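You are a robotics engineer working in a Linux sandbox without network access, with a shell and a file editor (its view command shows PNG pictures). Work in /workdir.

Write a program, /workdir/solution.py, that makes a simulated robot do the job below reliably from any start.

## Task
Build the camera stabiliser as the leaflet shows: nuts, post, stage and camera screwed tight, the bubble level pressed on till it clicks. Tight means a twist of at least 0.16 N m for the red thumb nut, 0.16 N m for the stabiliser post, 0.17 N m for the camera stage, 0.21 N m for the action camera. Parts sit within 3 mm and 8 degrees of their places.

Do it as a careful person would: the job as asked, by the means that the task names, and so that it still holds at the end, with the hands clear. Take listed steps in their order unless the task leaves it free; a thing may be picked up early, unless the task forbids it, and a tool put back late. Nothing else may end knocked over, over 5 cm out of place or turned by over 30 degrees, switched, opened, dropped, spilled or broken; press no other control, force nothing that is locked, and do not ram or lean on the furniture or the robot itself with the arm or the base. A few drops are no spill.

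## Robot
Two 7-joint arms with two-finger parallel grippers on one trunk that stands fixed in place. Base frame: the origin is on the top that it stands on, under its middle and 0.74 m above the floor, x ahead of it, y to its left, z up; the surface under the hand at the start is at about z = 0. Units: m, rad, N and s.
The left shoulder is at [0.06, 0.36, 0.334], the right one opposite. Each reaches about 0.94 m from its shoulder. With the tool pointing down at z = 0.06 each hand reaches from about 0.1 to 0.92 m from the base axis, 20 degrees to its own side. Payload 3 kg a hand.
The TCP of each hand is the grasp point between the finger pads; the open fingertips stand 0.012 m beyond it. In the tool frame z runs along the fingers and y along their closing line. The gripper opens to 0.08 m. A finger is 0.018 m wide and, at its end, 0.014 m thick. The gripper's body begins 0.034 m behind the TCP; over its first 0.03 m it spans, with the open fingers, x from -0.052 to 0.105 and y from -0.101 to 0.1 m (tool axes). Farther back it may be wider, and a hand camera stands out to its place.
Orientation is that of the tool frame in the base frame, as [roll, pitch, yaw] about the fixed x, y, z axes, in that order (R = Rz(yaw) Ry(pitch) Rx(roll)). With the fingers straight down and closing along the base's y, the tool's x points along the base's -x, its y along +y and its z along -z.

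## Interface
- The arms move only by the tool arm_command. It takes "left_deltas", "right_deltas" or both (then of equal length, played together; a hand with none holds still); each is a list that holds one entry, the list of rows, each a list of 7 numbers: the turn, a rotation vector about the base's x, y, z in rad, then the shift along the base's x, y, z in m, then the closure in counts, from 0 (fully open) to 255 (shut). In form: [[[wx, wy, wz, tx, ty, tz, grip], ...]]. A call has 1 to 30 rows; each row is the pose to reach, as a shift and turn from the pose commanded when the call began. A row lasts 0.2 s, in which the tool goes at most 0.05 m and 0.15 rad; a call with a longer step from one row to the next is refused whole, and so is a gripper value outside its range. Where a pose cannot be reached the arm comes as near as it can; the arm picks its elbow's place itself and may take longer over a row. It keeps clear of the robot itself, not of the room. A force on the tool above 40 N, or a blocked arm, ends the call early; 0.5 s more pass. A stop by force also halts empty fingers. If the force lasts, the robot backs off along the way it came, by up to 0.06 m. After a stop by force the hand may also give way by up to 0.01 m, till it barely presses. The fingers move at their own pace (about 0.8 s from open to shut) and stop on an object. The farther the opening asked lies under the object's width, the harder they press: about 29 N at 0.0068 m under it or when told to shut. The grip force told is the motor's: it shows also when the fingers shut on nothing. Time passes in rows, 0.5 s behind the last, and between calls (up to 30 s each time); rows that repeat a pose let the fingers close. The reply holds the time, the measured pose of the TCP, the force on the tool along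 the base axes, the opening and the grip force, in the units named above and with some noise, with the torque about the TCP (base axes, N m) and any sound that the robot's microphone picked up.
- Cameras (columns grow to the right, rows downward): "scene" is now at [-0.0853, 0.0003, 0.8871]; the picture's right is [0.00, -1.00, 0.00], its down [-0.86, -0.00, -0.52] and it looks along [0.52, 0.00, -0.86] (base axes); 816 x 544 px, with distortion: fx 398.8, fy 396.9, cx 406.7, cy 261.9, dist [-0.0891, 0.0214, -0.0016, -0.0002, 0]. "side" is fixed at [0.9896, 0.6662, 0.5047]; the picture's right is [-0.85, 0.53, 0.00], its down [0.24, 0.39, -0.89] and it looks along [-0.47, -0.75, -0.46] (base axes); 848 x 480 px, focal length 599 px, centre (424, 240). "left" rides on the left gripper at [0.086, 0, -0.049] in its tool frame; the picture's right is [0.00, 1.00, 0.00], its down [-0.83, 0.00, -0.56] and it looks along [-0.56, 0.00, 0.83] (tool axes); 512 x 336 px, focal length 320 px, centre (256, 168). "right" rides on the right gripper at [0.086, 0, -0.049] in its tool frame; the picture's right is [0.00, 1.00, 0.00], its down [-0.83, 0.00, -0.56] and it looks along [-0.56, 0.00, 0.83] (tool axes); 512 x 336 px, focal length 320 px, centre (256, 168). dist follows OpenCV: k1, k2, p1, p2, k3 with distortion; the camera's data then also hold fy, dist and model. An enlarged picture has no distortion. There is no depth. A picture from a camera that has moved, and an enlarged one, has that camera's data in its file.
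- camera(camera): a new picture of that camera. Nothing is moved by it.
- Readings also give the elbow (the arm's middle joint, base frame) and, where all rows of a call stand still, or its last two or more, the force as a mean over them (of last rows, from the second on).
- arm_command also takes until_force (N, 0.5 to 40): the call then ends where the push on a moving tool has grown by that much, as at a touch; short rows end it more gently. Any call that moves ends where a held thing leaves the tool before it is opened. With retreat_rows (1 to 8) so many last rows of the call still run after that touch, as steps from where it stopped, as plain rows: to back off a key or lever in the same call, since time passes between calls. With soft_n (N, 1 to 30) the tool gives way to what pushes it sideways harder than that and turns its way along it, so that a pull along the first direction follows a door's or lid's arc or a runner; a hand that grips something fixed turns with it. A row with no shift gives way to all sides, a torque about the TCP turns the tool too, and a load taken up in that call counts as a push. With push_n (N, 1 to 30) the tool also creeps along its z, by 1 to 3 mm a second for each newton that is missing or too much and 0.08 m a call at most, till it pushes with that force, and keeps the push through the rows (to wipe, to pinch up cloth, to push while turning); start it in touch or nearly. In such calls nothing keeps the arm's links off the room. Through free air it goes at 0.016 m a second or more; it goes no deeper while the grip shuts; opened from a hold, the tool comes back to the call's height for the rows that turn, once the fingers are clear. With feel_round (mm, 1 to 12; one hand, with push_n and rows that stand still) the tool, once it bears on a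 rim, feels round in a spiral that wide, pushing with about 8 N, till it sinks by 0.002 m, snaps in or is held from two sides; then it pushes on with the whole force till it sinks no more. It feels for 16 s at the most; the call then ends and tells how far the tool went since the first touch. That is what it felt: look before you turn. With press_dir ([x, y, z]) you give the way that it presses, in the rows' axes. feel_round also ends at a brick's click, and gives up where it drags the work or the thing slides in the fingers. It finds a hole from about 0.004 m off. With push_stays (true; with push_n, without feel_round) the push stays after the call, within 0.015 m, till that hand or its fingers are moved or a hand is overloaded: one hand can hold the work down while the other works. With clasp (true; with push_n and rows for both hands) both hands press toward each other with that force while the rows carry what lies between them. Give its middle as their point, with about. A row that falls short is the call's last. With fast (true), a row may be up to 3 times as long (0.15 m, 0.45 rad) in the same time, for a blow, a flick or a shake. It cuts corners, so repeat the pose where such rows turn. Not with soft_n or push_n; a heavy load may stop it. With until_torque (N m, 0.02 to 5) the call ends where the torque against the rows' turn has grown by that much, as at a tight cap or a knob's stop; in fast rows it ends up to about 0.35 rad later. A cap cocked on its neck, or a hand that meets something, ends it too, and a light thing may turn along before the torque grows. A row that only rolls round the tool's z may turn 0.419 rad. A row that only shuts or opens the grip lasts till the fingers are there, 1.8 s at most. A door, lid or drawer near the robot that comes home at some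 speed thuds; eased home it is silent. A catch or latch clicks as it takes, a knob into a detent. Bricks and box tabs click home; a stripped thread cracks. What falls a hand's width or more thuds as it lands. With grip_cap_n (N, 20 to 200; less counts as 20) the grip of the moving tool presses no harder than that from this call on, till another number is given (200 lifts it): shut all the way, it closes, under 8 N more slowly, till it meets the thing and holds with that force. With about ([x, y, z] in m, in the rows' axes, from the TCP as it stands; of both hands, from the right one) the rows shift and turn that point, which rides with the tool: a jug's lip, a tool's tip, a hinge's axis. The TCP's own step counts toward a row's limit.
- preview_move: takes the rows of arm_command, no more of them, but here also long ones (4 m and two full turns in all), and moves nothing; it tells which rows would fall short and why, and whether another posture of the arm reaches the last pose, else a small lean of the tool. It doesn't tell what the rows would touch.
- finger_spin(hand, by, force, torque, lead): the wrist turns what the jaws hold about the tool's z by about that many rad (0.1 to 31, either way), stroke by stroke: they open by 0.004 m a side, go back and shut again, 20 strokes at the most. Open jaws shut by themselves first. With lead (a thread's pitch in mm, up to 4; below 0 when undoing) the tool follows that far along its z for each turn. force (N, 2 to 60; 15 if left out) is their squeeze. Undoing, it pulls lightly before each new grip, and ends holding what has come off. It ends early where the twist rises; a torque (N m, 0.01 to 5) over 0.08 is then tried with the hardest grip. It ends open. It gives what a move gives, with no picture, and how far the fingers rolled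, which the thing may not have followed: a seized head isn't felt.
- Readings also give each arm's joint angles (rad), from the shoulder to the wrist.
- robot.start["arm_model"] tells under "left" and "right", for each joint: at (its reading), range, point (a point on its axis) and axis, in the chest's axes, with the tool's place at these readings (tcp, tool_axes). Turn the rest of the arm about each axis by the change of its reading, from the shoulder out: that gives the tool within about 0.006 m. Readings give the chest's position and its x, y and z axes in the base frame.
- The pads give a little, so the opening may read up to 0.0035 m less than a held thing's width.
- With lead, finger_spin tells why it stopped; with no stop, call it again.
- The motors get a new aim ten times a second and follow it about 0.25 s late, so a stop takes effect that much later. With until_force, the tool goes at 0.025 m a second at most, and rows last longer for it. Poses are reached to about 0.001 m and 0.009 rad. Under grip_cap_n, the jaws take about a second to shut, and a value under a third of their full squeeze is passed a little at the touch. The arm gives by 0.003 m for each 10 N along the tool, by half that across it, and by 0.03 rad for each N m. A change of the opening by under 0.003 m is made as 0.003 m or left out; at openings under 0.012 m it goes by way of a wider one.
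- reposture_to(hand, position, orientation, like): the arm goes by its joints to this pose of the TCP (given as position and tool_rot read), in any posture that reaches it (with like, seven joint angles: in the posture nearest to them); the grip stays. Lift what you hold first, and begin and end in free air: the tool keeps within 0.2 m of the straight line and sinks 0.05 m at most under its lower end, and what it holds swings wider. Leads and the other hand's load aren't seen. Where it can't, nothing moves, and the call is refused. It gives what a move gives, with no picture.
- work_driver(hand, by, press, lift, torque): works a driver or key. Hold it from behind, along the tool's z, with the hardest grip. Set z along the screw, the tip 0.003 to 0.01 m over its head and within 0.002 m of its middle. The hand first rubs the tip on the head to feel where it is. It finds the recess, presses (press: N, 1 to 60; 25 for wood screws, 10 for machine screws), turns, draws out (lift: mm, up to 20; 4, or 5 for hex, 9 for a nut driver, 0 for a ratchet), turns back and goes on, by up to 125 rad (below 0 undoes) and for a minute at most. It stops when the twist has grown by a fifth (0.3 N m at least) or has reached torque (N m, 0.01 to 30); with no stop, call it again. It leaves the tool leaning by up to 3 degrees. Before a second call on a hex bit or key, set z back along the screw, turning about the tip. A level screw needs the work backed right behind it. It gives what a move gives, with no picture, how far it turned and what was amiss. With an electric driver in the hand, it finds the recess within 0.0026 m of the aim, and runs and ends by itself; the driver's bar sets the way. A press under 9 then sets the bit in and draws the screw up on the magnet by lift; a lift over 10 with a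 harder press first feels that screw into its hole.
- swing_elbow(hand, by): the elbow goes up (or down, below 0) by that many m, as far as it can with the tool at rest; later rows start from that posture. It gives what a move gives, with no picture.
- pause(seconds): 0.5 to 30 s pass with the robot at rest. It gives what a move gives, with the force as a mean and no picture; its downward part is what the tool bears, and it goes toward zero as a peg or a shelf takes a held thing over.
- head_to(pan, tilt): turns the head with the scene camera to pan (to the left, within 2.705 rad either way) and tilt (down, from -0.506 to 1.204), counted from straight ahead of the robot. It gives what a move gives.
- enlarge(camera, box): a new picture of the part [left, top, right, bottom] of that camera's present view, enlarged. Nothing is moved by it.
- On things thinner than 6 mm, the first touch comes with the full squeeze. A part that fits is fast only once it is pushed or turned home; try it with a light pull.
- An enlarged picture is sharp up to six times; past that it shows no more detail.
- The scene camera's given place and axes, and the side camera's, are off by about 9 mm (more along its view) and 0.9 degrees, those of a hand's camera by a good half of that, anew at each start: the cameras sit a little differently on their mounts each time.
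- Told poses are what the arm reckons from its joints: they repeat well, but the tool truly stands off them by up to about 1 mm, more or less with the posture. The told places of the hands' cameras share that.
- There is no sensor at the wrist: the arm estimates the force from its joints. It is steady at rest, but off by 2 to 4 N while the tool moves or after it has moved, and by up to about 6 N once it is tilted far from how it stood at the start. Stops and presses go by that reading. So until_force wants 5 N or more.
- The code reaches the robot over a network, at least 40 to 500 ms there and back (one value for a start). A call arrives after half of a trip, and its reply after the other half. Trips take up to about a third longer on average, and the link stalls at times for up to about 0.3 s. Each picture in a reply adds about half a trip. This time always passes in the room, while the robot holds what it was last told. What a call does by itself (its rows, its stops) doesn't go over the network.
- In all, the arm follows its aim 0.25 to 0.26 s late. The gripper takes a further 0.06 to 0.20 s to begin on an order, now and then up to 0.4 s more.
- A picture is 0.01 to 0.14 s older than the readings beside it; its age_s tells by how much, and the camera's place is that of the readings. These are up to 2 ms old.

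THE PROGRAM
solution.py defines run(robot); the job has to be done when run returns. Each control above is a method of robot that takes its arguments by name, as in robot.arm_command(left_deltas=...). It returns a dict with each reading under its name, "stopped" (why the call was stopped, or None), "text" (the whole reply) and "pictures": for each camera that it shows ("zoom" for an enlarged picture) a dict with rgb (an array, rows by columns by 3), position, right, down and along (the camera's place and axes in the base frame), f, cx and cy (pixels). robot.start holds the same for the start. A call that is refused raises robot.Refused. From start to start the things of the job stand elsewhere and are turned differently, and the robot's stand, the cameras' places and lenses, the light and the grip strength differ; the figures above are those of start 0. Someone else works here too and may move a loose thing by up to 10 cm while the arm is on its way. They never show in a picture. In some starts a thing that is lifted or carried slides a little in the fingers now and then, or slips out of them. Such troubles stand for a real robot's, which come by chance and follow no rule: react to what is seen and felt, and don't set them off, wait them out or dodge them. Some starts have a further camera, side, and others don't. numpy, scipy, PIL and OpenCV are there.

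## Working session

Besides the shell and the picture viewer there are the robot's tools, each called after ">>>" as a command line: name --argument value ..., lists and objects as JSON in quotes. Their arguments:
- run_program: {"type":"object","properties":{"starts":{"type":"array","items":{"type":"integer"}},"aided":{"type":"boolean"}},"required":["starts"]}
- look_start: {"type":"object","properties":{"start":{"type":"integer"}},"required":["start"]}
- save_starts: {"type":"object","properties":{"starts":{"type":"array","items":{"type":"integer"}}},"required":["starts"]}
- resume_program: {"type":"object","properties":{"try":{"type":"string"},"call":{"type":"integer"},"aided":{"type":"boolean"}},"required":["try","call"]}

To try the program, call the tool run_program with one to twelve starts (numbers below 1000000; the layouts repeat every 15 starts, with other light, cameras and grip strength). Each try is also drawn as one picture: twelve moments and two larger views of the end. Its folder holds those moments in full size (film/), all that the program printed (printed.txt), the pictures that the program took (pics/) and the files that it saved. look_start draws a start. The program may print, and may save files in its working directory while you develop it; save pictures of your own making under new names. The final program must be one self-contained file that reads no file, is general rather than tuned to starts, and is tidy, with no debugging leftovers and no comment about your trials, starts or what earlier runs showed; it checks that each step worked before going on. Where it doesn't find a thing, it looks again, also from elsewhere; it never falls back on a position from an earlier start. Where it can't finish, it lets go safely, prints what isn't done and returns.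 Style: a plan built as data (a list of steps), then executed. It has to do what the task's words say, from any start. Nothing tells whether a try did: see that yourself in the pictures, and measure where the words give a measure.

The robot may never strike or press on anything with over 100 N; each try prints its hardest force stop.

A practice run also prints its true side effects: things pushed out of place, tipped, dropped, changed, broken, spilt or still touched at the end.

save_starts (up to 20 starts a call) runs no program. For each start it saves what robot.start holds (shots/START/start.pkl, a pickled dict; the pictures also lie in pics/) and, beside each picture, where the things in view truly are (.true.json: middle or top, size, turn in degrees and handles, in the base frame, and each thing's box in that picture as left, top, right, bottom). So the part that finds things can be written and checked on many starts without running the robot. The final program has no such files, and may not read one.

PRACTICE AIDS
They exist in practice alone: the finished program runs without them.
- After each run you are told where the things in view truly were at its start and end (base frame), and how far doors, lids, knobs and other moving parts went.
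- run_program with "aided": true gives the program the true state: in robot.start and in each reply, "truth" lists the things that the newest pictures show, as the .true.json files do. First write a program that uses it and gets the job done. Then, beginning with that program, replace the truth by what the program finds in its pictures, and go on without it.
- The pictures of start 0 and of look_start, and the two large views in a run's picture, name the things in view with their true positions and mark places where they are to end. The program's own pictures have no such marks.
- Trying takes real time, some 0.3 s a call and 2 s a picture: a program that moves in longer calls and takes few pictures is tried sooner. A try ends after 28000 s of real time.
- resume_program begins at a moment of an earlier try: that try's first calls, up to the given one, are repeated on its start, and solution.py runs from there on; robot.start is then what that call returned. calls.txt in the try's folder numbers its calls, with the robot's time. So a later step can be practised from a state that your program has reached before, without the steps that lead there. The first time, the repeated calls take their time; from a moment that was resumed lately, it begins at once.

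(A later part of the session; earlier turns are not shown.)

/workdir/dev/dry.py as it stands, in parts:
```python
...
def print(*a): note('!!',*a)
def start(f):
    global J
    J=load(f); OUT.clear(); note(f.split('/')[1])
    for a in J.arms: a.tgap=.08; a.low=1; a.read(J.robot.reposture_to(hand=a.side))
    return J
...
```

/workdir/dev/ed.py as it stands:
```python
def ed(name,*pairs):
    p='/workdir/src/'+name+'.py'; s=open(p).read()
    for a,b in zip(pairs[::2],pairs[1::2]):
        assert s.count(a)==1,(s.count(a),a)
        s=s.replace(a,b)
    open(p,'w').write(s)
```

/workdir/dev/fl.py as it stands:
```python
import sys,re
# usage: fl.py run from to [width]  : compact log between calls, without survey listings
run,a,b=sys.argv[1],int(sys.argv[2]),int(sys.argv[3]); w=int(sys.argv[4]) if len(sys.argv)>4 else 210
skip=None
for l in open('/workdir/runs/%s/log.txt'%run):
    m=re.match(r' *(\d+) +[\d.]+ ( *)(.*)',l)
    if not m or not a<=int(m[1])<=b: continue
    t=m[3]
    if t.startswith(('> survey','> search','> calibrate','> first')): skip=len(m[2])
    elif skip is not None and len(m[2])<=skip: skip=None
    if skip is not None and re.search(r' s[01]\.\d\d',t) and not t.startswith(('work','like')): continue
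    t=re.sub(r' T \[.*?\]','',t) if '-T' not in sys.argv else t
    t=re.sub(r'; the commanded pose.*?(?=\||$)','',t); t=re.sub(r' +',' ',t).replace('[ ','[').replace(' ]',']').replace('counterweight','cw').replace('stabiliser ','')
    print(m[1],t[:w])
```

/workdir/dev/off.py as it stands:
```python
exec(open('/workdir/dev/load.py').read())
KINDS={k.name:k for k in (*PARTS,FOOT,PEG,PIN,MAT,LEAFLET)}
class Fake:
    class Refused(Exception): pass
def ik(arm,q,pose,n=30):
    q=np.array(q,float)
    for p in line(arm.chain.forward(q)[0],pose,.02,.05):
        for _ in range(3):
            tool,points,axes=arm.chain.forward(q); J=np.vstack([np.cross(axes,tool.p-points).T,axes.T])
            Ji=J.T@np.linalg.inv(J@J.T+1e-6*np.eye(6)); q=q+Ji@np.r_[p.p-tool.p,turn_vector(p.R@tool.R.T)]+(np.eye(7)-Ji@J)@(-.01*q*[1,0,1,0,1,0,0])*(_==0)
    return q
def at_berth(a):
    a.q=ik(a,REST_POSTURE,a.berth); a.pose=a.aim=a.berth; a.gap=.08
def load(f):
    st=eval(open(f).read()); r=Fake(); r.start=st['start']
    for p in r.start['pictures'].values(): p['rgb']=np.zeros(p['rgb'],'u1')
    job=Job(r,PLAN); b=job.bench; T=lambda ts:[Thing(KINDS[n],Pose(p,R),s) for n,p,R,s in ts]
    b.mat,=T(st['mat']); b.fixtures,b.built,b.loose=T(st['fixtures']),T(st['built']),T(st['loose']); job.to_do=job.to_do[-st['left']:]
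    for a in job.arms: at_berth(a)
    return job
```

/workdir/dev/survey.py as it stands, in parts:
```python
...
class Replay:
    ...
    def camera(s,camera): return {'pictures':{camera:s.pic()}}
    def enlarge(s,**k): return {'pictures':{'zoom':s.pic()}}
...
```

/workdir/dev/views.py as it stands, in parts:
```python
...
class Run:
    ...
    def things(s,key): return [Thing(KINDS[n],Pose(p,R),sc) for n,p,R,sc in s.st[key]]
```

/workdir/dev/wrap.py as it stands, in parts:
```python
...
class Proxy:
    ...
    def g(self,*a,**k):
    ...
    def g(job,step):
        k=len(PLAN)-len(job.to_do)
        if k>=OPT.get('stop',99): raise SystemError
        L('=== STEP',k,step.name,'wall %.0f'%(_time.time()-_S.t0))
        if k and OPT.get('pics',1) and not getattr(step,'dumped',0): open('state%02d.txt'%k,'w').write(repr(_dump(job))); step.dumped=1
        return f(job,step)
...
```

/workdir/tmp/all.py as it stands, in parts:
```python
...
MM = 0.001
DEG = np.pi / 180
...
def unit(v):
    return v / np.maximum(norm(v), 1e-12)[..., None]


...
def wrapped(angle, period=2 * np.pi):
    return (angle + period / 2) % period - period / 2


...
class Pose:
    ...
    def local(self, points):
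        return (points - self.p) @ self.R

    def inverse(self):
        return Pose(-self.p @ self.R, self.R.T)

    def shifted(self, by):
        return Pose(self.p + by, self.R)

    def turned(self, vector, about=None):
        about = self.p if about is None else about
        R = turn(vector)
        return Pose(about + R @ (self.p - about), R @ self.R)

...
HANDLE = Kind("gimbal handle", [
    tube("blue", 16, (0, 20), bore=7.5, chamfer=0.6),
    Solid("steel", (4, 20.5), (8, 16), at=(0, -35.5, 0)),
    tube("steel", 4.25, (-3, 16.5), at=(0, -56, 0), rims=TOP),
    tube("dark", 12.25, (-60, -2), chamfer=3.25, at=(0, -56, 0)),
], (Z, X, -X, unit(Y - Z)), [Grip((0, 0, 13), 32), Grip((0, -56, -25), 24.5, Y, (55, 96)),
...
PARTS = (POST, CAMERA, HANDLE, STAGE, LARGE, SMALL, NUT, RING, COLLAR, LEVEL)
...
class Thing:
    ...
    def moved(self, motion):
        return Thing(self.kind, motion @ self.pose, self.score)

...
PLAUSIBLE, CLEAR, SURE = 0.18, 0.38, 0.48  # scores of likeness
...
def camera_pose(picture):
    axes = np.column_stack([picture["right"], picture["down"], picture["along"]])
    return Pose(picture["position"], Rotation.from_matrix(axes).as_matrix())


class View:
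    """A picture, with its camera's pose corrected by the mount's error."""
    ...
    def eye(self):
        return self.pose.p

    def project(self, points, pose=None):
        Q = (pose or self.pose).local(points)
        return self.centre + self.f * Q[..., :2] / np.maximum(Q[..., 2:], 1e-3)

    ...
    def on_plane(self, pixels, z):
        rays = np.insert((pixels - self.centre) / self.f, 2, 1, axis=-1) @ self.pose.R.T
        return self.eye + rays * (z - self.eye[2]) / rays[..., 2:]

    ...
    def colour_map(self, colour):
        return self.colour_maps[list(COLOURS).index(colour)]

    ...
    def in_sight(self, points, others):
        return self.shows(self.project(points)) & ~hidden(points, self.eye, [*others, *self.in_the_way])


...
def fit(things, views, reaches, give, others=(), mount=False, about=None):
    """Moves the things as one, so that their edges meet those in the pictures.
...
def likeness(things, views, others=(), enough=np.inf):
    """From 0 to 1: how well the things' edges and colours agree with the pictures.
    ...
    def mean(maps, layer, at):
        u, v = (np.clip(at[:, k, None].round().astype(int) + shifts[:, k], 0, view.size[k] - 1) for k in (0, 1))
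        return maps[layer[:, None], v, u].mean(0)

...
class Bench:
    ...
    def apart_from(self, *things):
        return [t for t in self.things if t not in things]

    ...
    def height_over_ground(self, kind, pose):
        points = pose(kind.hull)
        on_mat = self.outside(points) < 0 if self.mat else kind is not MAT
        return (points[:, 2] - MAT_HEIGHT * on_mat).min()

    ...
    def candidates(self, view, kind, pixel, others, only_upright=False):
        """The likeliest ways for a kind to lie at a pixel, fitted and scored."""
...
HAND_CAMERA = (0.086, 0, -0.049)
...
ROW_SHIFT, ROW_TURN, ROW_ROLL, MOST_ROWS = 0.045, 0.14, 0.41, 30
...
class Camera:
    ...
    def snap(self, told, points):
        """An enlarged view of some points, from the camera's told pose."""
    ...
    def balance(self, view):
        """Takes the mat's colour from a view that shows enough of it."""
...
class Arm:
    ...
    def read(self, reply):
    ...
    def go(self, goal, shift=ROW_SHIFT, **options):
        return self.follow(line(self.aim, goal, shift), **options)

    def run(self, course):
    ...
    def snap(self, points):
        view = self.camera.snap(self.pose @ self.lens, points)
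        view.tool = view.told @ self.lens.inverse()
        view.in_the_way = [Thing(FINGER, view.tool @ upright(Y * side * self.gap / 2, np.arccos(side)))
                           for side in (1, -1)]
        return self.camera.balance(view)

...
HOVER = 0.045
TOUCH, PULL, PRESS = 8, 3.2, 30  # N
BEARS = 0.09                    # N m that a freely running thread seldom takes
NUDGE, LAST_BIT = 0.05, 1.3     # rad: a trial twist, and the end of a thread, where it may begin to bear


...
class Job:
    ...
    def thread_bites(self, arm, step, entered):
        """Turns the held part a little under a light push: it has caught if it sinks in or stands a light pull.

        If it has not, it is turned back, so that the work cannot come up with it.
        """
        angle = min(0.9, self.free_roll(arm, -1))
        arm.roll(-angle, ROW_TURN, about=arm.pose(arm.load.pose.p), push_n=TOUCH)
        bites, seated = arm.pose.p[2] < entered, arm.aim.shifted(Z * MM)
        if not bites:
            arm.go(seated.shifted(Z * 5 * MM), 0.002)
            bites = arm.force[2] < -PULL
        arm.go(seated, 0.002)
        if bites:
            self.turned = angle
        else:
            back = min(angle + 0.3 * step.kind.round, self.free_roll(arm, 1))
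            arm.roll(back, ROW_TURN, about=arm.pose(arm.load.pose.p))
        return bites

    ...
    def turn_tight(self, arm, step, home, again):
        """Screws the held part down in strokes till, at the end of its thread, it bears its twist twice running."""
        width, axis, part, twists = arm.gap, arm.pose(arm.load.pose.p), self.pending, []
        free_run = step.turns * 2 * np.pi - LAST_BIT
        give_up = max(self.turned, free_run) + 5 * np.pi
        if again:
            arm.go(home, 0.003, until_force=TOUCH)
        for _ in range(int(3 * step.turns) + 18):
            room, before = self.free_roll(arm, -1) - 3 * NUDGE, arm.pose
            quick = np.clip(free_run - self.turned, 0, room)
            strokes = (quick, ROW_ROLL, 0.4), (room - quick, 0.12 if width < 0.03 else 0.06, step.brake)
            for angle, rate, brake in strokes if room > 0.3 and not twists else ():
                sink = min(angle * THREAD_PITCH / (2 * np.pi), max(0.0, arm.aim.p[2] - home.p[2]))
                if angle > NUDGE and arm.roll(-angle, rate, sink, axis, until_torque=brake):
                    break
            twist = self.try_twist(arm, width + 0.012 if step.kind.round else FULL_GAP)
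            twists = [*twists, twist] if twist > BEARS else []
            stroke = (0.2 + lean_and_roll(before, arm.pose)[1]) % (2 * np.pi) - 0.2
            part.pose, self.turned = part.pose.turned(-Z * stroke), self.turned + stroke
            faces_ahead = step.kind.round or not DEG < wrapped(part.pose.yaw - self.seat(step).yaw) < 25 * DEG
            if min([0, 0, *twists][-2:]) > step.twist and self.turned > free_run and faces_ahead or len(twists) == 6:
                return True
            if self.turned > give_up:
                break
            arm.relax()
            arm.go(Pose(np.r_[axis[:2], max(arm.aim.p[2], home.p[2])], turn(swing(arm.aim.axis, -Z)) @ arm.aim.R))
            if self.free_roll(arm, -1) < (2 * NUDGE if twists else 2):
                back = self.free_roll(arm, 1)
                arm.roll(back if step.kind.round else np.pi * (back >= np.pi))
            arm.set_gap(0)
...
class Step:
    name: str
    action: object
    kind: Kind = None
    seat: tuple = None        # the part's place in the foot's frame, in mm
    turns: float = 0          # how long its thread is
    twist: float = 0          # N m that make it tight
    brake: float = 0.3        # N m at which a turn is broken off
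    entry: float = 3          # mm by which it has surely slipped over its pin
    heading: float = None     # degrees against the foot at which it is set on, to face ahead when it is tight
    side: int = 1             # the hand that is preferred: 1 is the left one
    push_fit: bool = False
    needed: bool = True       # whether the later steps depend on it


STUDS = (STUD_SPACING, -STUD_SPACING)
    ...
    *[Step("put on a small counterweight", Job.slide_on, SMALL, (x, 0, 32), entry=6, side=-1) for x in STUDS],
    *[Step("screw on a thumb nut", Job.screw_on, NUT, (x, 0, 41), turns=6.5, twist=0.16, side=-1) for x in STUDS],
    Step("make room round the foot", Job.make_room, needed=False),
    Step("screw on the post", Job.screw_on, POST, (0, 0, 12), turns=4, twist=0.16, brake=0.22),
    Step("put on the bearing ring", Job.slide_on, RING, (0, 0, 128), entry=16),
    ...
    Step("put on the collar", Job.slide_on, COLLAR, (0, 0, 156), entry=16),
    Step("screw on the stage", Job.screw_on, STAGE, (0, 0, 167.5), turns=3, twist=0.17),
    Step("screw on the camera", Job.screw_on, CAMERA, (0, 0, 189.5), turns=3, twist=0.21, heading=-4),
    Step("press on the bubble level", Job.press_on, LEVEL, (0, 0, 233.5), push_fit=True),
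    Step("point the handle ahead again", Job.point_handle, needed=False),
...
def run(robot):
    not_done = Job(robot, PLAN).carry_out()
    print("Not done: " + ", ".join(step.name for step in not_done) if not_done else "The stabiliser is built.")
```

```bash
cd /workdir; cat > tmp/e1.py <<'E'
import sys; sys.path.insert(0,'/workdir/dev'); from ed import ed
ed('d_arm','''        self.offset = np.zeros(3)  # between the places told with its pictures and those that the arm reckons
''','',
'''    def snap(self, told, points):
        """An enlarged view of some points, from the camera's told pose."""
''','''    def enlarge(self, told, points):
        """Takes an enlarged picture of some points, from the camera's told pose, and returns the reply."""
''',
'''        picture = self.robot.enlarge(camera=self.name, box=box)["pictures"]["zoom"]
        return View({**picture, "position": picture["position"] - self.offset}, self.mount, self.mat_colour)
''','''        return self.robot.enlarge(camera=self.name, box=box)

    def view(self, picture):
        return View(picture, self.mount, self.mat_colour)
''',
'''        told = camera_pose(start["pictures"][side])
        self.lens = Pose(HAND_CAMERA, self.pose.R.T @ told.R)
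        self.camera.offset = told.p - self.pose(HAND_CAMERA)
''','''        self.lens = Pose(HAND_CAMERA, self.pose.R.T @ camera_pose(start["pictures"][side]).R)
''',
'''        view = self.camera.snap(self.pose @ self.lens, points)
        view.tool = view.told @ self.lens.inverse()
''','''        """A view of some points from the hand, placed by the arm's own reckoning."""
        reply = self.camera.enlarge(self.pose @ self.lens, points)
        self.read(reply)
        picture = reply["pictures"]["zoom"]
        tool = Pose(self.pose.p, camera_pose(picture).R @ self.lens.R.T)
        view = self.camera.view({**picture, "position": tool(HAND_CAMERA)})
        view.tool = tool
''')
ed('f_job','''        return self.head.snap(self.head_pose, centre + np.outer((-0.5, 0.5), Y * width))
''','''        reply = self.head.enlarge(self.head_pose, centre + np.outer((-0.5, 0.5), Y * width))
        return self.head.view(reply["pictures"]["zoom"])
''',
'''        others = bench.apart_from(thing)
        anchor = thing.pose(kind.solids[0].pose.p)
        guesses = [bench.candidates(view, kind, view.project(anchor), others) for view in views]
        crossing = nearest_to_rays([v.eye for v in views], [g[0].centre for g in guesses])
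        guesses = [g.moved(Pose(crossing - g.centre)) for g in (*guesses[0][:3], *guesses[1][:3])] + [copy(thing)]
        guesses += [Thing(kind, thing.pose.turned(axis * np.pi, anchor)) for axis in thing.pose.R.T]
        for guess in guesses:
            fit([guess], views, (5, 3, 2, 1.5, 1), (4, 4, 4, 8, 8, 8), others)
            guess.score = likeness([guess], views, others)
        best = max(guesses, key=lambda g: g.score)
        if min(likeness([best], [view], others) for view in views) < PLAUSIBLE:
''','''        best = bench.resolve(thing, views)
        if min(likeness([best], [view], bench.apart_from(thing)) for view in views) < PLAUSIBLE:
''',
'''def nearest_to_rays(eyes, points):
    across = [np.eye(3) - np.outer(d, d) for d in unit(np.array(points) - eyes)]
    return np.linalg.solve(sum(across) + 1e-3 * np.eye(3), sum(A @ p for A, p in zip(across, points)) + 1e-3 * points[0])


''','')
ed('c_vision','''class Bench:
''','''def nearest_to_rays(eyes, points):
    across = [np.eye(3) - np.outer(d, d) for d in unit(np.array(points) - eyes)]
    return np.linalg.solve(sum(across) + 1e-3 * np.eye(3), sum(A @ p for A, p in zip(across, points)) + 1e-3 * points[0])


class Bench:
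''','''    def recognise(self, views''','''    def resolve(self, thing, views):
        """The best way for a thing to lie, by several views of it. Its small marks tell its ends apart."""
        kind, others, anchor = thing.kind, self.apart_from(thing), thing.kind.solids[0].pose.p

        def refined(guess):
            fit([guess], views, (5, 3, 2, 1.5, 1), (4, 4, 4, 8, 8, 8), others)
            guess.score = likeness([guess], views, others)
            return guess

        def merit(guess):
            sunk = min(0.0, self.height_over_ground(kind, guess.pose) + 2 * MM)
            return guess.score * np.exp(sunk / (10 * MM)) * (0.5 + marks(guess, views, others))

        guesses = [self.candidates(view, kind, view.project(thing.pose(anchor)), others) for view in views]
        crossing = nearest_to_rays([v.eye for v in views], [g[0].centre for g in guesses])
        guesses = [g.moved(Pose(crossing - g.centre)) for found in guesses for g in found[:3]] + [copy(thing)]
        best = max(map(refined, guesses), key=merit)
        flipped = [Thing(kind, best.pose.turned(axis * np.pi, best.pose(anchor))) for axis in best.pose.R.T]
        return max([best, *map(refined, flipped)], key=merit)

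    def recognise(self, views''','''def slide(view''','''def marks(thing, views, others):
    """From 0 to 1: how well the colours agree, with each of the thing's solids counting alike."""
    shares = []
    for solid in thing.kind.solids:
        skin, normals = solid.skin(max(solid.radius / 4, MM))
        found = []
        for view in views:
            facing = (normals * unit(thing.pose.local(view.eye) - skin)).sum(1) > 0.3
            points = thing.pose(skin[facing] - normals[facing] * 0.05 * MM)
            u, v = view.project(points[view.in_sight(points, [thing, *others])]).round().astype(int).T
            found.extend(view.colour_map(solid.colour)[v, u])
        if len(found) > 8:
            shares.append(np.mean(found))
    return np.mean(shares or [0])


def slide(view''')
E
python tmp/e1.py; cat dev/ed.py; cat > tmp/rs.py <<'E'
exec(open('/workdir/dev/views.py').read())
np.set_printoptions(precision=1,suppress=True,linewidth=200)
KN=sys.argv[1]; kind=[k for k in PARTS if KN in k.name][0]
cases=[]
for d in sorted(sum([glob.glob('/workdir/runs/'+g) for g in sys.argv[2].split(',')],[])):
    try: r=Run(os.path.basename(d))
    except Exception: continue
    a=None
    for l in r.log:
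        if '> examine' in l and kind.name in l: a=int(l.split()[0])
        m=re.match(r' *(\d+) +[\d.]+ +'+kind.name+r' \[(.*?)\] yaw (\S+) tilt (\S+) s(\S+) \| err \[(.*?)\] true yaw (\S+) tilt (\S+)',l)
        if m and a is not None:
            ns=[n for n in r.pic if a<n<=int(m[1])]; a=None
            if len(ns)==2: cases.append((r,ns,m))
print(len(cases))
for r,ns,m in cases[int(sys.argv[3])::2]:
    views=[r.view(n) for n in ns]; b=Bench(); b.mat,=r.things('mat')
    for v in views:
        c=Camera.__new__(Camera); c.bench=b; c.balance(v)
    p=np.array(m[2].split(),float)*MM; err=np.array(m[6].split(),float)
    # first guess as the first view gives it
    centre=nearest_to_rays([v.eye for v in views],[v.on_plane(v.size/2,.03) for v in views])
    mid=views[1].on_plane(views[1].size/2,min(.035,.012+kind.height/2))
    thing=b.candidates(views[0],kind,views[0].project(mid),[b.mat])[0]; b.loose=[thing]
    t0=time.time(); best=b.resolve(thing,views); oth=[b.mat]
    fl=[Thing(kind,best.pose.turned(ax*np.pi,best.pose(kind.solids[0].pose.p))) for ax in best.pose.R.T]
    for f in fl: fit([f],views,(5,3,2,1.5,1),(4,4,4,8,8,8),oth); f.score=likeness([f],views,oth)
    ok=abs(best.pose.tilt/DEG-float(m[8]))<12 and (kind.round and best.pose.tilt<.2 or kind.round or abs(wrapped(best.pose.yaw-float(m[7])*DEG))<15*DEG)
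    print('OK ' if ok else 'BAD',r.run[-11:],ns[1],'was',m[3],m[4],'true',m[7],m[8],'now %.0f %.0f'%(best.pose.yaw/DEG,best.pose.tilt/DEG),' | '.join('s%.2f m%.2f h%.0f'%(f.score,marks(f,views,oth),b.height_over_ground(kind,f.pose)*1000) for f in [best]+fl),flush=True)
E
(python tmp/rs.py 'action' '025_*' 0 > tmp/rs0.txt 2>&1 &  python tmp/rs.py action '025_*' 1 > tmp/rs1.txt 2>&1; wait); cat tmp/rs0.txt tmp/rs1.txt
```

```text
def ed(name,*pairs):
    p='/workdir/src/'+name+'.py'; s=open(p).read()
    for a,b in zip(pairs[::2],pairs[1::2]):
        assert s.count(a)==1,(s.count(a),a)
        s=s.replace(a,b)
    open(p,'w').write(s)
39
OK  025_start57 657 was -24.6 89.6 true -25.0 90 now -25 90 s0.72 m0.48 h-0 | s0.31 m0.52 h0 | s0.63 m0.42 h-6 | s0.44 m0.56 h1
OK  025_start58 579 was -48.0 89.9 true -48.0 90 now -48 90 s0.70 m0.56 h-0 | s0.33 m0.51 h0 | s0.65 m0.44 h-6 | s0.39 m0.55 h1
OK  025_start58 610 was -155.5 179.2 true 24.0 0 now 24 1 s0.57 m0.69 h-0 | s0.37 m0.75 h-7 | s0.58 m0.51 h-7 | s0.37 m0.61 h-0
OK  025_start60 632 was 89.1 89.9 true 89.0 90 now 89 90 s0.70 m0.81 h-1 | s0.36 m0.48 h0 | s0.57 m0.42 h-6 | s0.41 m0.64 h-0
OK  025_start61 594 was 58.3 89.9 true -122.0 90 now -122 90 s0.59 m0.64 h-1 | s0.38 m0.52 h0 | s0.61 m0.51 h-7 | s0.37 m0.49 h0
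OK  025_start61 629 was -125.6 83.6 true -126.0 83 now -126 84 s0.63 m0.54 h-1 | s0.37 m0.51 h-0 | s0.60 m0.49 h-6 | s0.36 m0.53 h-0
OK  025_start61 660 was -145.4 179.5 true 34.0 0 now 35 0 s0.58 m0.72 h-1 | s0.38 m0.75 h-7 | s0.60 m0.68 h-7 | s0.38 m0.63 h-1
OK  025_start62 586 was -177.9 90.6 true -178.0 90 now -178 91 s0.59 m0.71 h-0 | s0.27 m0.43 h0 | s0.55 m0.38 h-6 | s0.31 m0.49 h0
OK  025_start63 629 was 101.6 89.6 true 102.0 90 now 102 90 s0.70 m0.74 h-0 | s0.36 m0.39 h1 | s0.57 m0.31 h-6 | s0.38 m0.60 h1
OK  025_start64 602 was 36.1 87.0 true 36.0 88 now 36 87 s0.73 m0.59 h-0 | s0.31 m0.51 h0 | s0.57 m0.41 h-5 | s0.43 m0.61 h1
OK  025_start65 543 was 6.1 90.5 true 6.0 90 now 6 90 s0.65 m0.82 h-0 | s0.36 m0.50 h2 | s0.61 m0.41 h-3 | s0.34 m0.58 h2
OK  025_start65 576 was -166.9 179.7 true 13.0 0 now 13 1 s0.54 m0.71 h-1 | s0.39 m0.70 h-7 | s0.55 m0.48 h-7 | s0.36 m0.57 h-1
OK  025_start66 542 was -180.0 89.2 true 0.0 90 now -0 91 s0.67 m0.74 h-1 | s0.43 m0.74 h1 | s0.72 m0.67 h-5 | s0.31 m0.54 h0
OK  025_start66 566 was 89.7 89.2 true 90.0 90 now 90 89 s0.69 m0.65 h-0 | s0.32 m0.50 h-1 | s0.57 m0.43 h-6 | s0.44 m0.64 h0
OK  025_start66 598 was 162.2 0.0 true 162.0 0 now 162 1 s0.58 m0.73 h-1 | s0.44 m0.56 h-7 | s0.39 m0.53 h-7 | s0.33 m0.42 h-1
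OK  025_start66 626 was 116.6 90.2 true 116.0 90 now 117 90 s0.67 m0.82 h-1 | s0.30 m0.37 h5 | s0.52 m0.37 h-1 | s0.40 m0.73 h5
OK  025_start67 551 was 139.3 90.2 true 139.0 90 now 139 90 s0.66 m0.60 h-1 | s0.38 m0.39 h1 | s0.60 m0.38 h-6 | s0.28 m0.44 h-1
OK  025_start68 635 was 136.2 91.4 true -44.0 88 now -44 89 s0.67 m0.68 h-1 | s0.37 m0.71 h1 | s0.68 m0.67 h-5 | s0.32 m0.55 h1
OK  025_start68 668 was 104.4 89.3 true 104.0 90 now 104 89 s0.66 m0.77 h-0 | s0.29 m0.39 h-1 | s0.52 m0.39 h-6 | s0.41 m0.71 h0
OK  025_start68 706 was 88.8 0.0 true 88.0 0 now 89 1 s0.56 m0.71 h0 | s0.47 m0.57 h-6 | s0.55 m0.54 h-6 | s0.42 m0.59 h-0
39
OK  025_start57 673 was 20.6 0.0 true 20.0 0 now 21 0 s0.55 m0.70 h-1 | s0.36 m0.69 h-7 | s0.52 m0.44 h-7 | s0.37 m0.59 h-1
OK  025_start58 595 was -154.9 179.5 true 25.0 0 now 25 0 s0.55 m0.69 h-1 | s0.38 m0.74 h-7 | s0.56 m0.51 h-7 | s0.37 m0.60 h-1
OK  025_start58 625 was 26.0 0.0 true 26.0 0 now 26 0 s0.57 m0.76 h-1 | s0.35 m0.61 h-7 | s0.39 m0.62 h-7 | s0.35 m0.58 h-1
OK  025_start60 649 was 41.5 0.0 true 41.0 0 now 42 0 s0.61 m0.75 h-0 | s0.43 m0.68 h-7 | s0.60 m0.68 h-7 | s0.37 m0.63 h-1
OK  025_start61 610 was 120.0 89.2 true -60.0 90 now -60 91 s0.66 m0.68 h-1 | s0.39 m0.58 h0 | s0.69 m0.58 h-6 | s0.29 m0.54 h-0
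OK  025_start61 645 was -146.6 179.4 true 33.0 0 now 33 0 s0.57 m0.72 h-1 | s0.37 m0.74 h-7 | s0.60 m0.66 h-7 | s0.38 m0.63 h-1
OK  025_start61 675 was 35.5 0.0 true 35.0 0 now 36 0 s0.62 m0.75 h-1 | s0.42 m0.64 h-7 | s0.43 m0.61 h-7 | s0.36 m0.61 h-1
OK  025_start62 602 was -14.7 0.0 true -15.0 0 now -15 1 s0.55 m0.75 h-0 | s0.38 m0.60 h-7 | s0.52 m0.59 h-7 | s0.33 m0.54 h-0
OK  025_start63 646 was -6.0 0.0 true -6.0 0 now -6 1 s0.58 m0.72 h-1 | s0.35 m0.57 h-7 | s0.59 m0.48 h-7 | s0.35 m0.52 h-1
OK  025_start64 619 was -12.3 0.0 true -12.0 0 now -12 0 s0.58 m0.76 h-0 | s0.40 m0.47 h-7 | s0.37 m0.67 h-7 | s0.33 m0.39 h-1
OK  025_start65 560 was 179.4 90.7 true 179.0 90 now 179 91 s0.63 m0.74 h-1 | s0.34 m0.51 h0 | s0.60 m0.41 h-6 | s0.34 m0.54 h0
OK  025_start65 591 was 13.9 0.0 true 14.0 0 now 14 0 s0.58 m0.71 h-0 | s0.43 m0.70 h-7 | s0.55 m0.49 h-7 | s0.35 m0.57 h-0
OK  025_start66 549 was -0.3 89.7 true 0.0 90 now -0 90 s0.67 m0.56 h-1 | s0.28 m0.48 h0 | s0.58 m0.40 h-5 | s0.39 m0.51 h1
OK  025_start66 583 was -17.9 179.5 true 162.0 0 now 162 1 s0.55 m0.74 h-1 | s0.45 m0.74 h-7 | s0.55 m0.55 h-7 | s0.34 m0.57 h-1
OK  025_start66 610 was -16.5 179.8 true 163.0 0 now 163 0 s0.54 m0.74 h-1 | s0.43 m0.69 h-8 | s0.56 m0.51 h-7 | s0.36 m0.57 h-1
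OK  025_start66 643 was 117.9 0.0 true 118.0 0 now 118 1 s0.60 m0.71 h-1 | s0.42 m0.67 h-7 | s0.46 m0.62 h-7 | s0.35 m0.56 h-1
OK  025_start67 567 was 3.4 0.0 true 3.0 0 now 3 1 s0.62 m0.70 h-1 | s0.40 m0.53 h-7 | s0.62 m0.42 h-7 | s0.36 m0.48 h-0
BAD 025_start68 652 was -142.6 153.1 true -143.0 154 now 37 27 s0.51 m0.38 h2 | s0.48 m0.67 h-0 | s0.72 m0.68 h0 | s0.38 m0.48 h1
OK  025_start68 685 was 87.4 0.0 true 88.0 0 now 87 0 s0.65 m0.76 h-1 | s0.51 m0.60 h-7 | s0.62 m0.59 h-7 | s0.46 m0.59 h-1
```

```bash
cd /workdir; cat > tmp/e2.py <<'E'
import sys; sys.path.insert(0,'/workdir/dev'); from ed import ed
ed('c_vision','''        best = max(map(refined, guesses), key=merit)
        flipped = [Thing(kind, best.pose.turned(axis * np.pi, best.pose(anchor))) for axis in best.pose.R.T]
        return max([best, *map(refined, flipped)], key=merit)
''','''        best = max(map(refined, guesses), key=merit)
        for _ in range(2):
            flipped = [Thing(kind, best.pose.turned(axis * np.pi, best.pose(anchor))) for axis in best.pose.R.T]
            before, best = best, max([best, *map(refined, flipped)], key=merit)
            if best is before or kind.round:
                break
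        return best
''')
ed('b_parts','''(0.25, 0.5, 0.8)), -Y, X, -X, -Z),''','''(0.25, 0.5, 0.8)), -Y, X, -X, unit(0.48 * Y - Z), unit(-0.48 * Y - Z)),''')
E
python tmp/e2.py; for k in nut stage level handle; do (python tmp/rs.py $k '025_*' 0 > tmp/rs0$k.txt 2>&1 &  python tmp/rs.py $k '025_*' 1 > tmp/rs1$k.txt 2>&1; wait); cat tmp/rs0$k.txt tmp/rs1$k.txt | grep -c OK; cat tmp/rs0$k.txt tmp/rs1$k.txt | grep -v OK; done
```

```text
34
34
34
14
14
14
20
20
20
3
19
BAD 025_start57 493 was 55.6 87.7 true 51.0 86 now -23 80 s0.06 m0.33 h86 | s0.04 m0.46 h80 | s0.04 m0.18 h85 | s0.03 m0.45 h85
BAD 025_start58 424 was 171.3 89.4 true 170.0 90 now 150 91 s0.06 m0.12 h-0 | s0.04 m0.10 h-1 | s0.04 m0.10 h2 | s0.06 m0.11 h2
BAD 025_start58 458 was 173.4 89.8 true 169.0 90 now -8 90 s0.14 m0.51 h-10 | s0.07 m0.13 h-9 | s0.08 m0.31 h-10 | s0.05 m0.13 h-9
BAD 025_start61 460 was -53.4 90.3 true -58.0 90 now 4 3 s0.05 m0.28 h17 | s0.03 m0.12 h79 | s0.03 m0.26 h77 | s0.03 m0.09 h40
BAD 025_start63 474 was -161.0 90.7 true -170.0 90 now 133 14 s0.11 m0.42 h-1 | s0.04 m0.34 h66 | s0.04 m0.27 h61 | s0.06 m0.46 h14
BAD 025_start63 509 was -160.3 91.0 true -174.0 90 now -24 93 s0.11 m0.28 h27 | s0.07 m0.26 h18 | s0.08 m0.26 h25 | s0.07 m0.29 h22
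BAD 025_start64 483 was 104.5 90.9 true 92.0 90 now -8 92 s0.08 m0.33 h-2 | s0.04 m0.02 h5 | s0.06 m0.31 h-6 | s0.04 m0.03 h5
BAD 025_start65 435 was 165.6 90.3 true 161.0 90 now -170 93 s0.15 m0.63 h11 | s0.06 m0.18 h9 | s0.08 m0.40 h-4 | s0.06 m0.22 h10
BAD 025_start68 531 was 154.4 90.6 true 146.0 90 now 11 3 s0.07 m0.32 h21 | s0.07 m0.21 h83 | s0.05 m0.25 h84 | s0.04 m0.18 h26
19
BAD 025_start58 441 was 165.2 90.3 true 166.0 90 now 126 95 s0.29 m0.86 h-9 | s0.16 m0.24 h-1 | s0.16 m0.50 h-1 | s0.19 m0.30 h-1
BAD 025_start60 543 was -147.3 0.0 true -147.0 0 now 167 0 s0.14 m0.42 h-1 | s0.02 m0.06 h55 | s0.03 m0.08 h57 | s0.03 m0.06 h-4
BAD 025_start62 479 was 145.0 90.0 true 146.0 90 now -153 93 s0.11 m0.49 h4 | s0.04 m0.09 h5 | s0.08 m0.32 h-6 | s0.04 m0.08 h5
BAD 025_start64 465 was 43.0 86.8 true 24.0 86 now 125 91 s0.07 m0.39 h24 | s0.03 m0.06 h43 | s0.05 m0.32 h16 | s0.03 m0.05 h44
BAD 025_start65 417 was -170.1 92.6 true 161.0 90 now 128 97 s0.11 m0.31 h0 | s0.07 m0.25 h-13 | s0.10 m0.27 h1 | s0.05 m0.28 h-3
BAD 025_start66 430 was 13.0 91.5 true -3.0 90 now 101 136 s0.05 m0.45 h16 | s0.03 m0.04 h42 | s0.10 m0.64 h-34 | s0.04 m0.04 h43
BAD 025_start67 430 was -127.5 92.1 true -156.0 90 now -134 96 s0.15 m0.66 h11 | s0.05 m0.21 h13 | s0.08 m0.46 h1 | s0.06 m0.20 h13
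```

```bash
cd /workdir; python - <<'E'
s=open('tmp/rs.py').read()
s=s.replace("    thing=b.candidates","    if kind is HANDLE: mid=p\n    thing=b.candidates").replace("float(m[7])*DEG","float(m[3 if kind is HANDLE else 7])*DEG")
open('tmp/rs.py','w').write(s)
E
for k in handle; do (python tmp/rs.py $k '025_*' 0 > tmp/rs0$k.txt 2>&1 &  python tmp/rs.py $k '025_*' 1 > tmp/rs1$k.txt 2>&1; wait); cat tmp/rs0$k.txt tmp/rs1$k.txt; done
```

```text
19
OK  025_start57 493 was 55.6 87.7 true 51.0 86 now 55 88 s0.53 m0.89 h-1 | s0.17 m0.61 h-1 | s0.21 m0.55 h-5 | s0.21 m0.67 h-1
OK  025_start58 424 was 171.3 89.4 true 170.0 90 now 171 89 s0.40 m0.84 h0 | s0.20 m0.27 h-1 | s0.27 m0.53 h-1 | s0.15 m0.30 h-1
OK  025_start58 458 was 173.4 89.8 true 169.0 90 now 173 90 s0.48 m0.89 h-0 | s0.15 m0.21 h-0 | s0.22 m0.64 h-0 | s0.13 m0.23 h-0
OK  025_start61 460 was -53.4 90.3 true -58.0 90 now -53 90 s0.46 m0.76 h-0 | s0.25 m0.59 h-1 | s0.19 m0.54 h-1 | s0.19 m0.62 h-0
OK  025_start63 474 was -161.0 90.7 true -170.0 90 now -161 91 s0.49 m0.78 h-0 | s0.14 m0.19 h-0 | s0.17 m0.49 h-2 | s0.16 m0.23 h0
OK  025_start63 509 was -160.3 91.0 true -174.0 90 now -160 91 s0.51 m0.89 h-0 | s0.17 m0.35 h-0 | s0.19 m0.55 h-1 | s0.16 m0.38 h-0
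OK  025_start64 483 was 104.5 90.9 true 92.0 90 now 105 91 s0.57 m0.87 h-1 | s0.19 m0.30 h-1 | s0.22 m0.55 h-1 | s0.17 m0.30 h-1
OK  025_start65 435 was 165.6 90.3 true 161.0 90 now 166 90 s0.54 m0.91 h-0 | s0.18 m0.27 h-0 | s0.23 m0.61 h-2 | s0.16 m0.30 h-0
OK  025_start67 413 was -152.9 90.2 true -157.0 90 now -153 90 s0.46 m0.82 h-1 | s0.14 m0.19 h-1 | s0.17 m0.48 h-1 | s0.14 m0.19 h-1
OK  025_start68 531 was 154.4 90.6 true 146.0 90 now 154 91 s0.55 m0.92 h-0 | s0.22 m0.31 h-0 | s0.22 m0.58 h-0 | s0.20 m0.38 h-0
19
OK  025_start57 512 was 168.8 91.3 true 151.0 90 now 169 91 s0.48 m0.89 h-1 | s0.14 m0.31 h-1 | s0.15 m0.54 h-2 | s0.14 m0.36 h-1
OK  025_start58 441 was 165.2 90.3 true 166.0 90 now 166 90 s0.50 m0.89 h-1 | s0.17 m0.25 h-1 | s0.15 m0.50 h-1 | s0.19 m0.30 h-1
OK  025_start60 543 was -147.3 0.0 true -147.0 0 now -147 0 s0.44 m0.76 h-1 | s0.24 m0.24 h59 | s0.14 m0.44 h59 | s0.22 m0.24 h-1
OK  025_start62 479 was 145.0 90.0 true 146.0 90 now 145 90 s0.56 m0.81 h0 | s0.18 m0.18 h0 | s0.30 m0.60 h-9 | s0.15 m0.18 h0
OK  025_start63 492 was 178.2 89.5 true -172.0 90 now 178 90 s0.54 m0.91 h1 | s0.19 m0.28 h1 | s0.22 m0.61 h1 | s0.17 m0.28 h1
OK  025_start64 465 was 43.0 86.8 true 24.0 86 now 43 87 s0.46 m0.89 h-1 | s0.11 m0.17 h-1 | s0.18 m0.59 h-6 | s0.12 m0.18 h-1
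OK  025_start65 417 was -170.1 92.6 true 161.0 90 now -170 93 s0.49 m0.86 h-0 | s0.22 m0.62 h-0 | s0.25 m0.54 h-12 | s0.18 m0.65 h-0
OK  025_start66 430 was 13.0 91.5 true -3.0 90 now 12 91 s0.51 m0.92 h-1 | s0.17 m0.26 h-0 | s0.26 m0.69 h-0 | s0.13 m0.24 h-1
OK  025_start67 430 was -127.5 92.1 true -156.0 90 now -132 92 s0.50 m0.90 h-0 | s0.16 m0.33 h-1 | s0.19 m0.57 h-3 | s0.15 m0.33 h-0
```

```bash
cd /workdir; cat > tmp/e3.py <<'E'
import sys; sys.path.insert(0,'/workdir/dev'); from ed import ed
ed('f_job','''TOUCH, PULL, PRESS = 8, 3.2, 30  # N
BEARS = 0.09                    # N m that a freely running thread seldom takes
NUDGE, LAST_BIT = 0.05, 1.3     # rad: a trial twist, and the end of a thread, where it may begin to bear
''','''TOUCH, PULL, PRESS = 8, 1.5, 30  # N
SPRING = 2 / MM                  # N by which a pull counts less for each m that the part comes up
BEARS = 0.09                     # N m that a freely running thread seldom takes
NUDGE, LAST_BIT = 0.05, 1.0      # rad: a trial twist, and the end of a thread, which is run down slowly
''',
'''        bites, seated = arm.pose.p[2] < entered, arm.aim.shifted(Z * MM)
        if not bites:
            arm.go(seated.shifted(Z * 5 * MM), 0.002)
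            bites = arm.force[2] < -PULL
''','''        height, seated = arm.pose.p[2], arm.aim.shifted(Z * MM)
        bites = height < entered
        if not bites:
            arm.go(seated.shifted(Z * 5 * MM), 0.002)
            bites = -arm.force[2] - SPRING * (arm.pose.p[2] - height) > PULL
''',
'''        width, axis, part, twists = arm.gap, arm.pose(arm.load.pose.p), self.pending, []
        free_run = step.turns * 2 * np.pi - LAST_BIT
        give_up = max(self.turned, free_run) + 5 * np.pi
        if again:
            arm.go(home, 0.003, until_force=TOUCH)
''','''        width, axis, part, twists = arm.gap, arm.pose(arm.load.pose.p), self.pending, []
        length = step.turns * 2 * np.pi
        give_up = max(self.turned, length) + 5 * np.pi
        if again:
            arm.go(home, 0.003, until_force=TOUCH)
            twists = [BEARS]  # it may be tight already
''',
'''            quick = np.clip(free_run - self.turned, 0, room)
            strokes = (quick, ROW_ROLL, 0.4), (room - quick, 0.12 if width < 0.03 else 0.06, step.brake)
''','''            whole = min(room, max(abs(length - self.turned), 3 * NUDGE))
            quick = np.clip(length - LAST_BIT - self.turned, 0, whole)
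            strokes = (quick, ROW_ROLL, 0.4), (whole - quick, 0.12 if width < 0.03 else 0.06, step.brake)
''',
'''            if min([0, 0, *twists][-2:]) > step.twist and self.turned > free_run and faces_ahead or len(twists) == 6:
''','''            is_tight = min([0, 0, *twists][-2:]) > step.twist and self.turned > length - LAST_BIT
            if is_tight and faces_ahead or len(twists) == 7:
''',
'''    turns: float = 0          # how long its thread is
''','''    turns: float = 0          # after which its thread begins to bear
''',
'''    entry: float = 3          # mm by which it has surely slipped over its pin
''','''    entry: float = np.inf     # mm by which it has surely slipped over its pin, without a pull to try it
''',
'''turns=6.5, twist=0.16, side=-1) for x in STUDS],''','''turns=6.41, twist=0.16, entry=3, side=-1)
      for x in STUDS],''',
'turns=4, twist','turns=3.96, twist','turns=3, twist=0.17','turns=2.96, twist=0.17','turns=3, twist=0.21','turns=2.96, twist=0.21',
'(0, 0, 233.5), push_fit=True','(0, 0, 233.5), entry=3, push_fit=True')
E
python tmp/e3.py; grep -n "snap\|offset" dev/wrap.py dev/dry.py dev/rests.py | cut -c1-200
```

```text
dev/wrap.py:64:_snap=Camera.snap
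dev/wrap.py:65:def snap(self,*a): v=_snap(self,*a); _S.views.append(v); return v
dev/wrap.py:66:Camera.snap=snap
dev/dry.py:8:def snap(s,p):
dev/dry.py:10:Arm.snap=snap
```

```bash
cd /workdir; python - <<'E'
s=open('dev/wrap.py').read()
s=s.replace("_snap=Camera.snap","_snap=Camera.view").replace("Camera.snap=snap","Camera.view=snap")
open('dev/wrap.py','w').write(s)
E
python dev/fl.py 025_start57 205 232 190 | grep -v "^[0-9]* work 0"; ls runs/025_start57/v02[23]*
```

```text
205 . r n4 g255 p [494.2 -72.8 82.8] yaw -0.3 tilt 0.2 F [-0.3, 1.3, 1.4] gap 33.8 gf 38 el 0.57 q 
206 . r n5 g255 _force=8 p [494.5 -72.8 61.7] yaw -0.3 tilt 0.2 F [-0.4, 0.4, 0.4] gap 33.8 gf 38 el 0.56 q stopped in row 5: F was asked
207 . r n1 g109 p [494.5 -72.9 61.6] yaw -0.3 tilt 0.2 F [-0.3, 0.3, 1.0] gap 45.7 gf 0 el 0.56 q 
208 . r n3 g109 p [494.1 -73.4 116.8] yaw -0.3 tilt 0.2 F [0.7, 1.2, -0.1] gap 45.7 gf 0 el 0.59 q 
208 > sight right small cw
209 . r n2 g0 p [486.1 -73.3 141.7] yaw -0.3 tilt 0.2 F [0.2, 2.1, 1.1] gap 79.8 gf 0 el 0.61 q 
210 height -1.0 True small cw [494.8 -73.3 43.] yaw 90.0 tilt 0.0 s0.79 | err [0.8 -1.3 -1.5] true yaw -73.0 tilt 0 foot foot [494.9 -1.3 12.] yaw 90.0 tilt 0.0 s0.00 | err [-0.1 -1.3 -0.1] true
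210 === STEP 8 screw on a thumb nut wall 452
210 > fetch 
210 > examine right red thumb nut
211 . r n5 g0 p [431.3 -199.8 129.6] yaw -0.3 tilt 0.2 F [0.0, 1.4, 0.9] gap 79.8 gf 0 el 0.65 q 
213 . r n13 g0 p [454.7 -199.5 96.3] yaw -90.0 tilt 0.2 F [-1.1, -0.1, 1.1] gap 79.8 gf 0 el 0.60 q [1.7 0.5 -1.2 2.6 0.9 0.6 1.3] 
214 red thumb nut [454.9 -200.1 12.] yaw 1.0 tilt 0.0 s0.70 | err [-0.1 -1.1 0.] true yaw 15.0 tilt 0
214 > grip right red thumb nut 
215 . r n2 g121 p [454.9 -199.9 83.2] yaw -89.1 tilt 0.2 F [-0.4, 0.3, 1.7] gap 41.8 gf 0 el 0.59 q 
216 likeness grip 0.84 red thumb nut [454.9 -200. 12.] yaw 1.0 tilt 0.0 s0.70 | err [-0.1 -1. 0.] true yaw 15.0 tilt 0
217 . r n1 g121 p [455. -199.6 73.1] yaw -89.0 tilt 0.2 F [0.1, 0.1, 2.3] gap 41.8 gf 0 el 0.59 q 
218 . r n5 g121 _force=8 p [454.7 -199.5 28.2] yaw -89.1 tilt 0.2 F [-0.3, 0.2, 2.9] gap 41.8 gf 0 el 0.56 q 
219 . r n1 g255 p [454.6 -199.5 28.3] yaw -89.1 tilt 0.2 F [-0.4, 0.5, 2.5] gap 26.0 gf 38 el 0.56 q 
219 grasp [454.9 -200.1 28.] yaw 91.0 tilt 180.0 gap 42 margin 18 cost 0.21 load [-0.4 -0. 16.3] yaw 89.9 tilt 179.8
220 . r n3 g255 p [454.3 -200. 48.2] yaw -89.1 tilt 0.2 F [0.2, 1.0, -0.5] gap 26.7 gf 0 el 0.57 q 
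221 . r n2 g255 p [454.3 -200.3 82.7] yaw -89.1 tilt 0.2 F [0.0, 1.2, -0.1] gap 25.5 gf 38 el 0.59 q 
222 . r n13 g255 p [494.6 70.6 127.4] yaw -0.4 tilt 0.6 F [0.5, -0.2, 0.0] gap 25.5 gf 38 el 0.56 q [1.5 0.6 -0.7 2. 0.6 0.8 0.4] 
223 . r n9 g255 p [494.1 70.7 127.5] yaw -171.6 tilt 0.3 F [-0.2, 2.4, 1.1] gap 25.5 gf 38 el 0.58 q [0.9 0.5 -0.2 2. 0.1 0.7 -2.6] 
223 > thread_on right 
223 > line_up right 
224 likeness measure_load 0.30 red thumb nut [491.5 70.5 111.8] yaw -81.4 tilt 1.7 s0.70 | err [-2.3 -0.6 6.8] true yaw -63.0 tilt 0
225 . r n1 g255 p [497.8 70.7 125.6] yaw -171.6 tilt 1.6 F [-0.3, 1.8, 0.9] gap 25.5 gf 38 el 0.58 q 
226 likeness measure_load 0.35 red thumb nut [496.3 70.4 111.3] yaw -81.6 tilt 2.3 s0.70 | err [-1.9 -0.5 8.3] true yaw -64.0 tilt 2
227 . r n1 g255 p [497.7 70.8 124.4] yaw -171.7 tilt 0.8 F [-0.9, 1.5, 1.2] gap 25.5 gf 38 el 0.57 q 
228 likeness measure_load 0.36 red thumb nut [496.3 70.7 110.5] yaw -81.6 tilt 0.7 s0.70 | err [-0.8 -1.3 8.5] true yaw -64.0 tilt 0
228 tip [495.5 70.8 65.8] home [497.1 70.9 66.4] yaw 8.3 tilt 178.7 load [-1.4 0.1 13.4] yaw 89.9 tilt 178.7 foot [495.2 -1.4 12.] yaw 89.8 tilt 0.0
229 . r n5 g255 p [496.2 70.8 82.9] yaw -171.6 tilt 1.1 F [-1.3, 1.2, 4.3] gap 26.0 gf 38 el 0.56 q 
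230 . r n4 g255 p [497.9 71. 83.3] yaw -171.7 tilt 1.2 F [-1.2, -0.7, 3.8] gap 25.7 gf 38 el 0.56 q 
231 . r n4 g255 p [496.9 70.9 82.9] yaw -171.7 tilt 1.2 F [0.4, 0.2, 4.1] gap 25.7 gf 38 el 0.56 q 
232 . r n4 g255 _force=8 p [496.8 70.8 82.9] yaw -171.7 tilt 1.2 F [1.2, 0.9, 2.7] gap 25.7 gf 38 el 0.56 q stopped in row 2: F was asked
232 > thread_bites right 
runs/025_start57/v0228_57_line_up.jpg
runs/025_start57/v0228_58_line_up.jpg
runs/025_start57/v0228_59_line_up.jpg
runs/025_start57/v0238_60_line_up.jpg
```

```bash
cd /workdir; python - <<'E'
import cv2,numpy as np
ims=[cv2.imread('runs/025_start57/v0228_%d_line_up.jpg'%k) for k in (57,59)]
cv2.imwrite('tmp/a.png',np.hstack([cv2.resize(i,None,fx=1.5,fy=1.5) for i in ims]))
E
```

```text
(no output)
```

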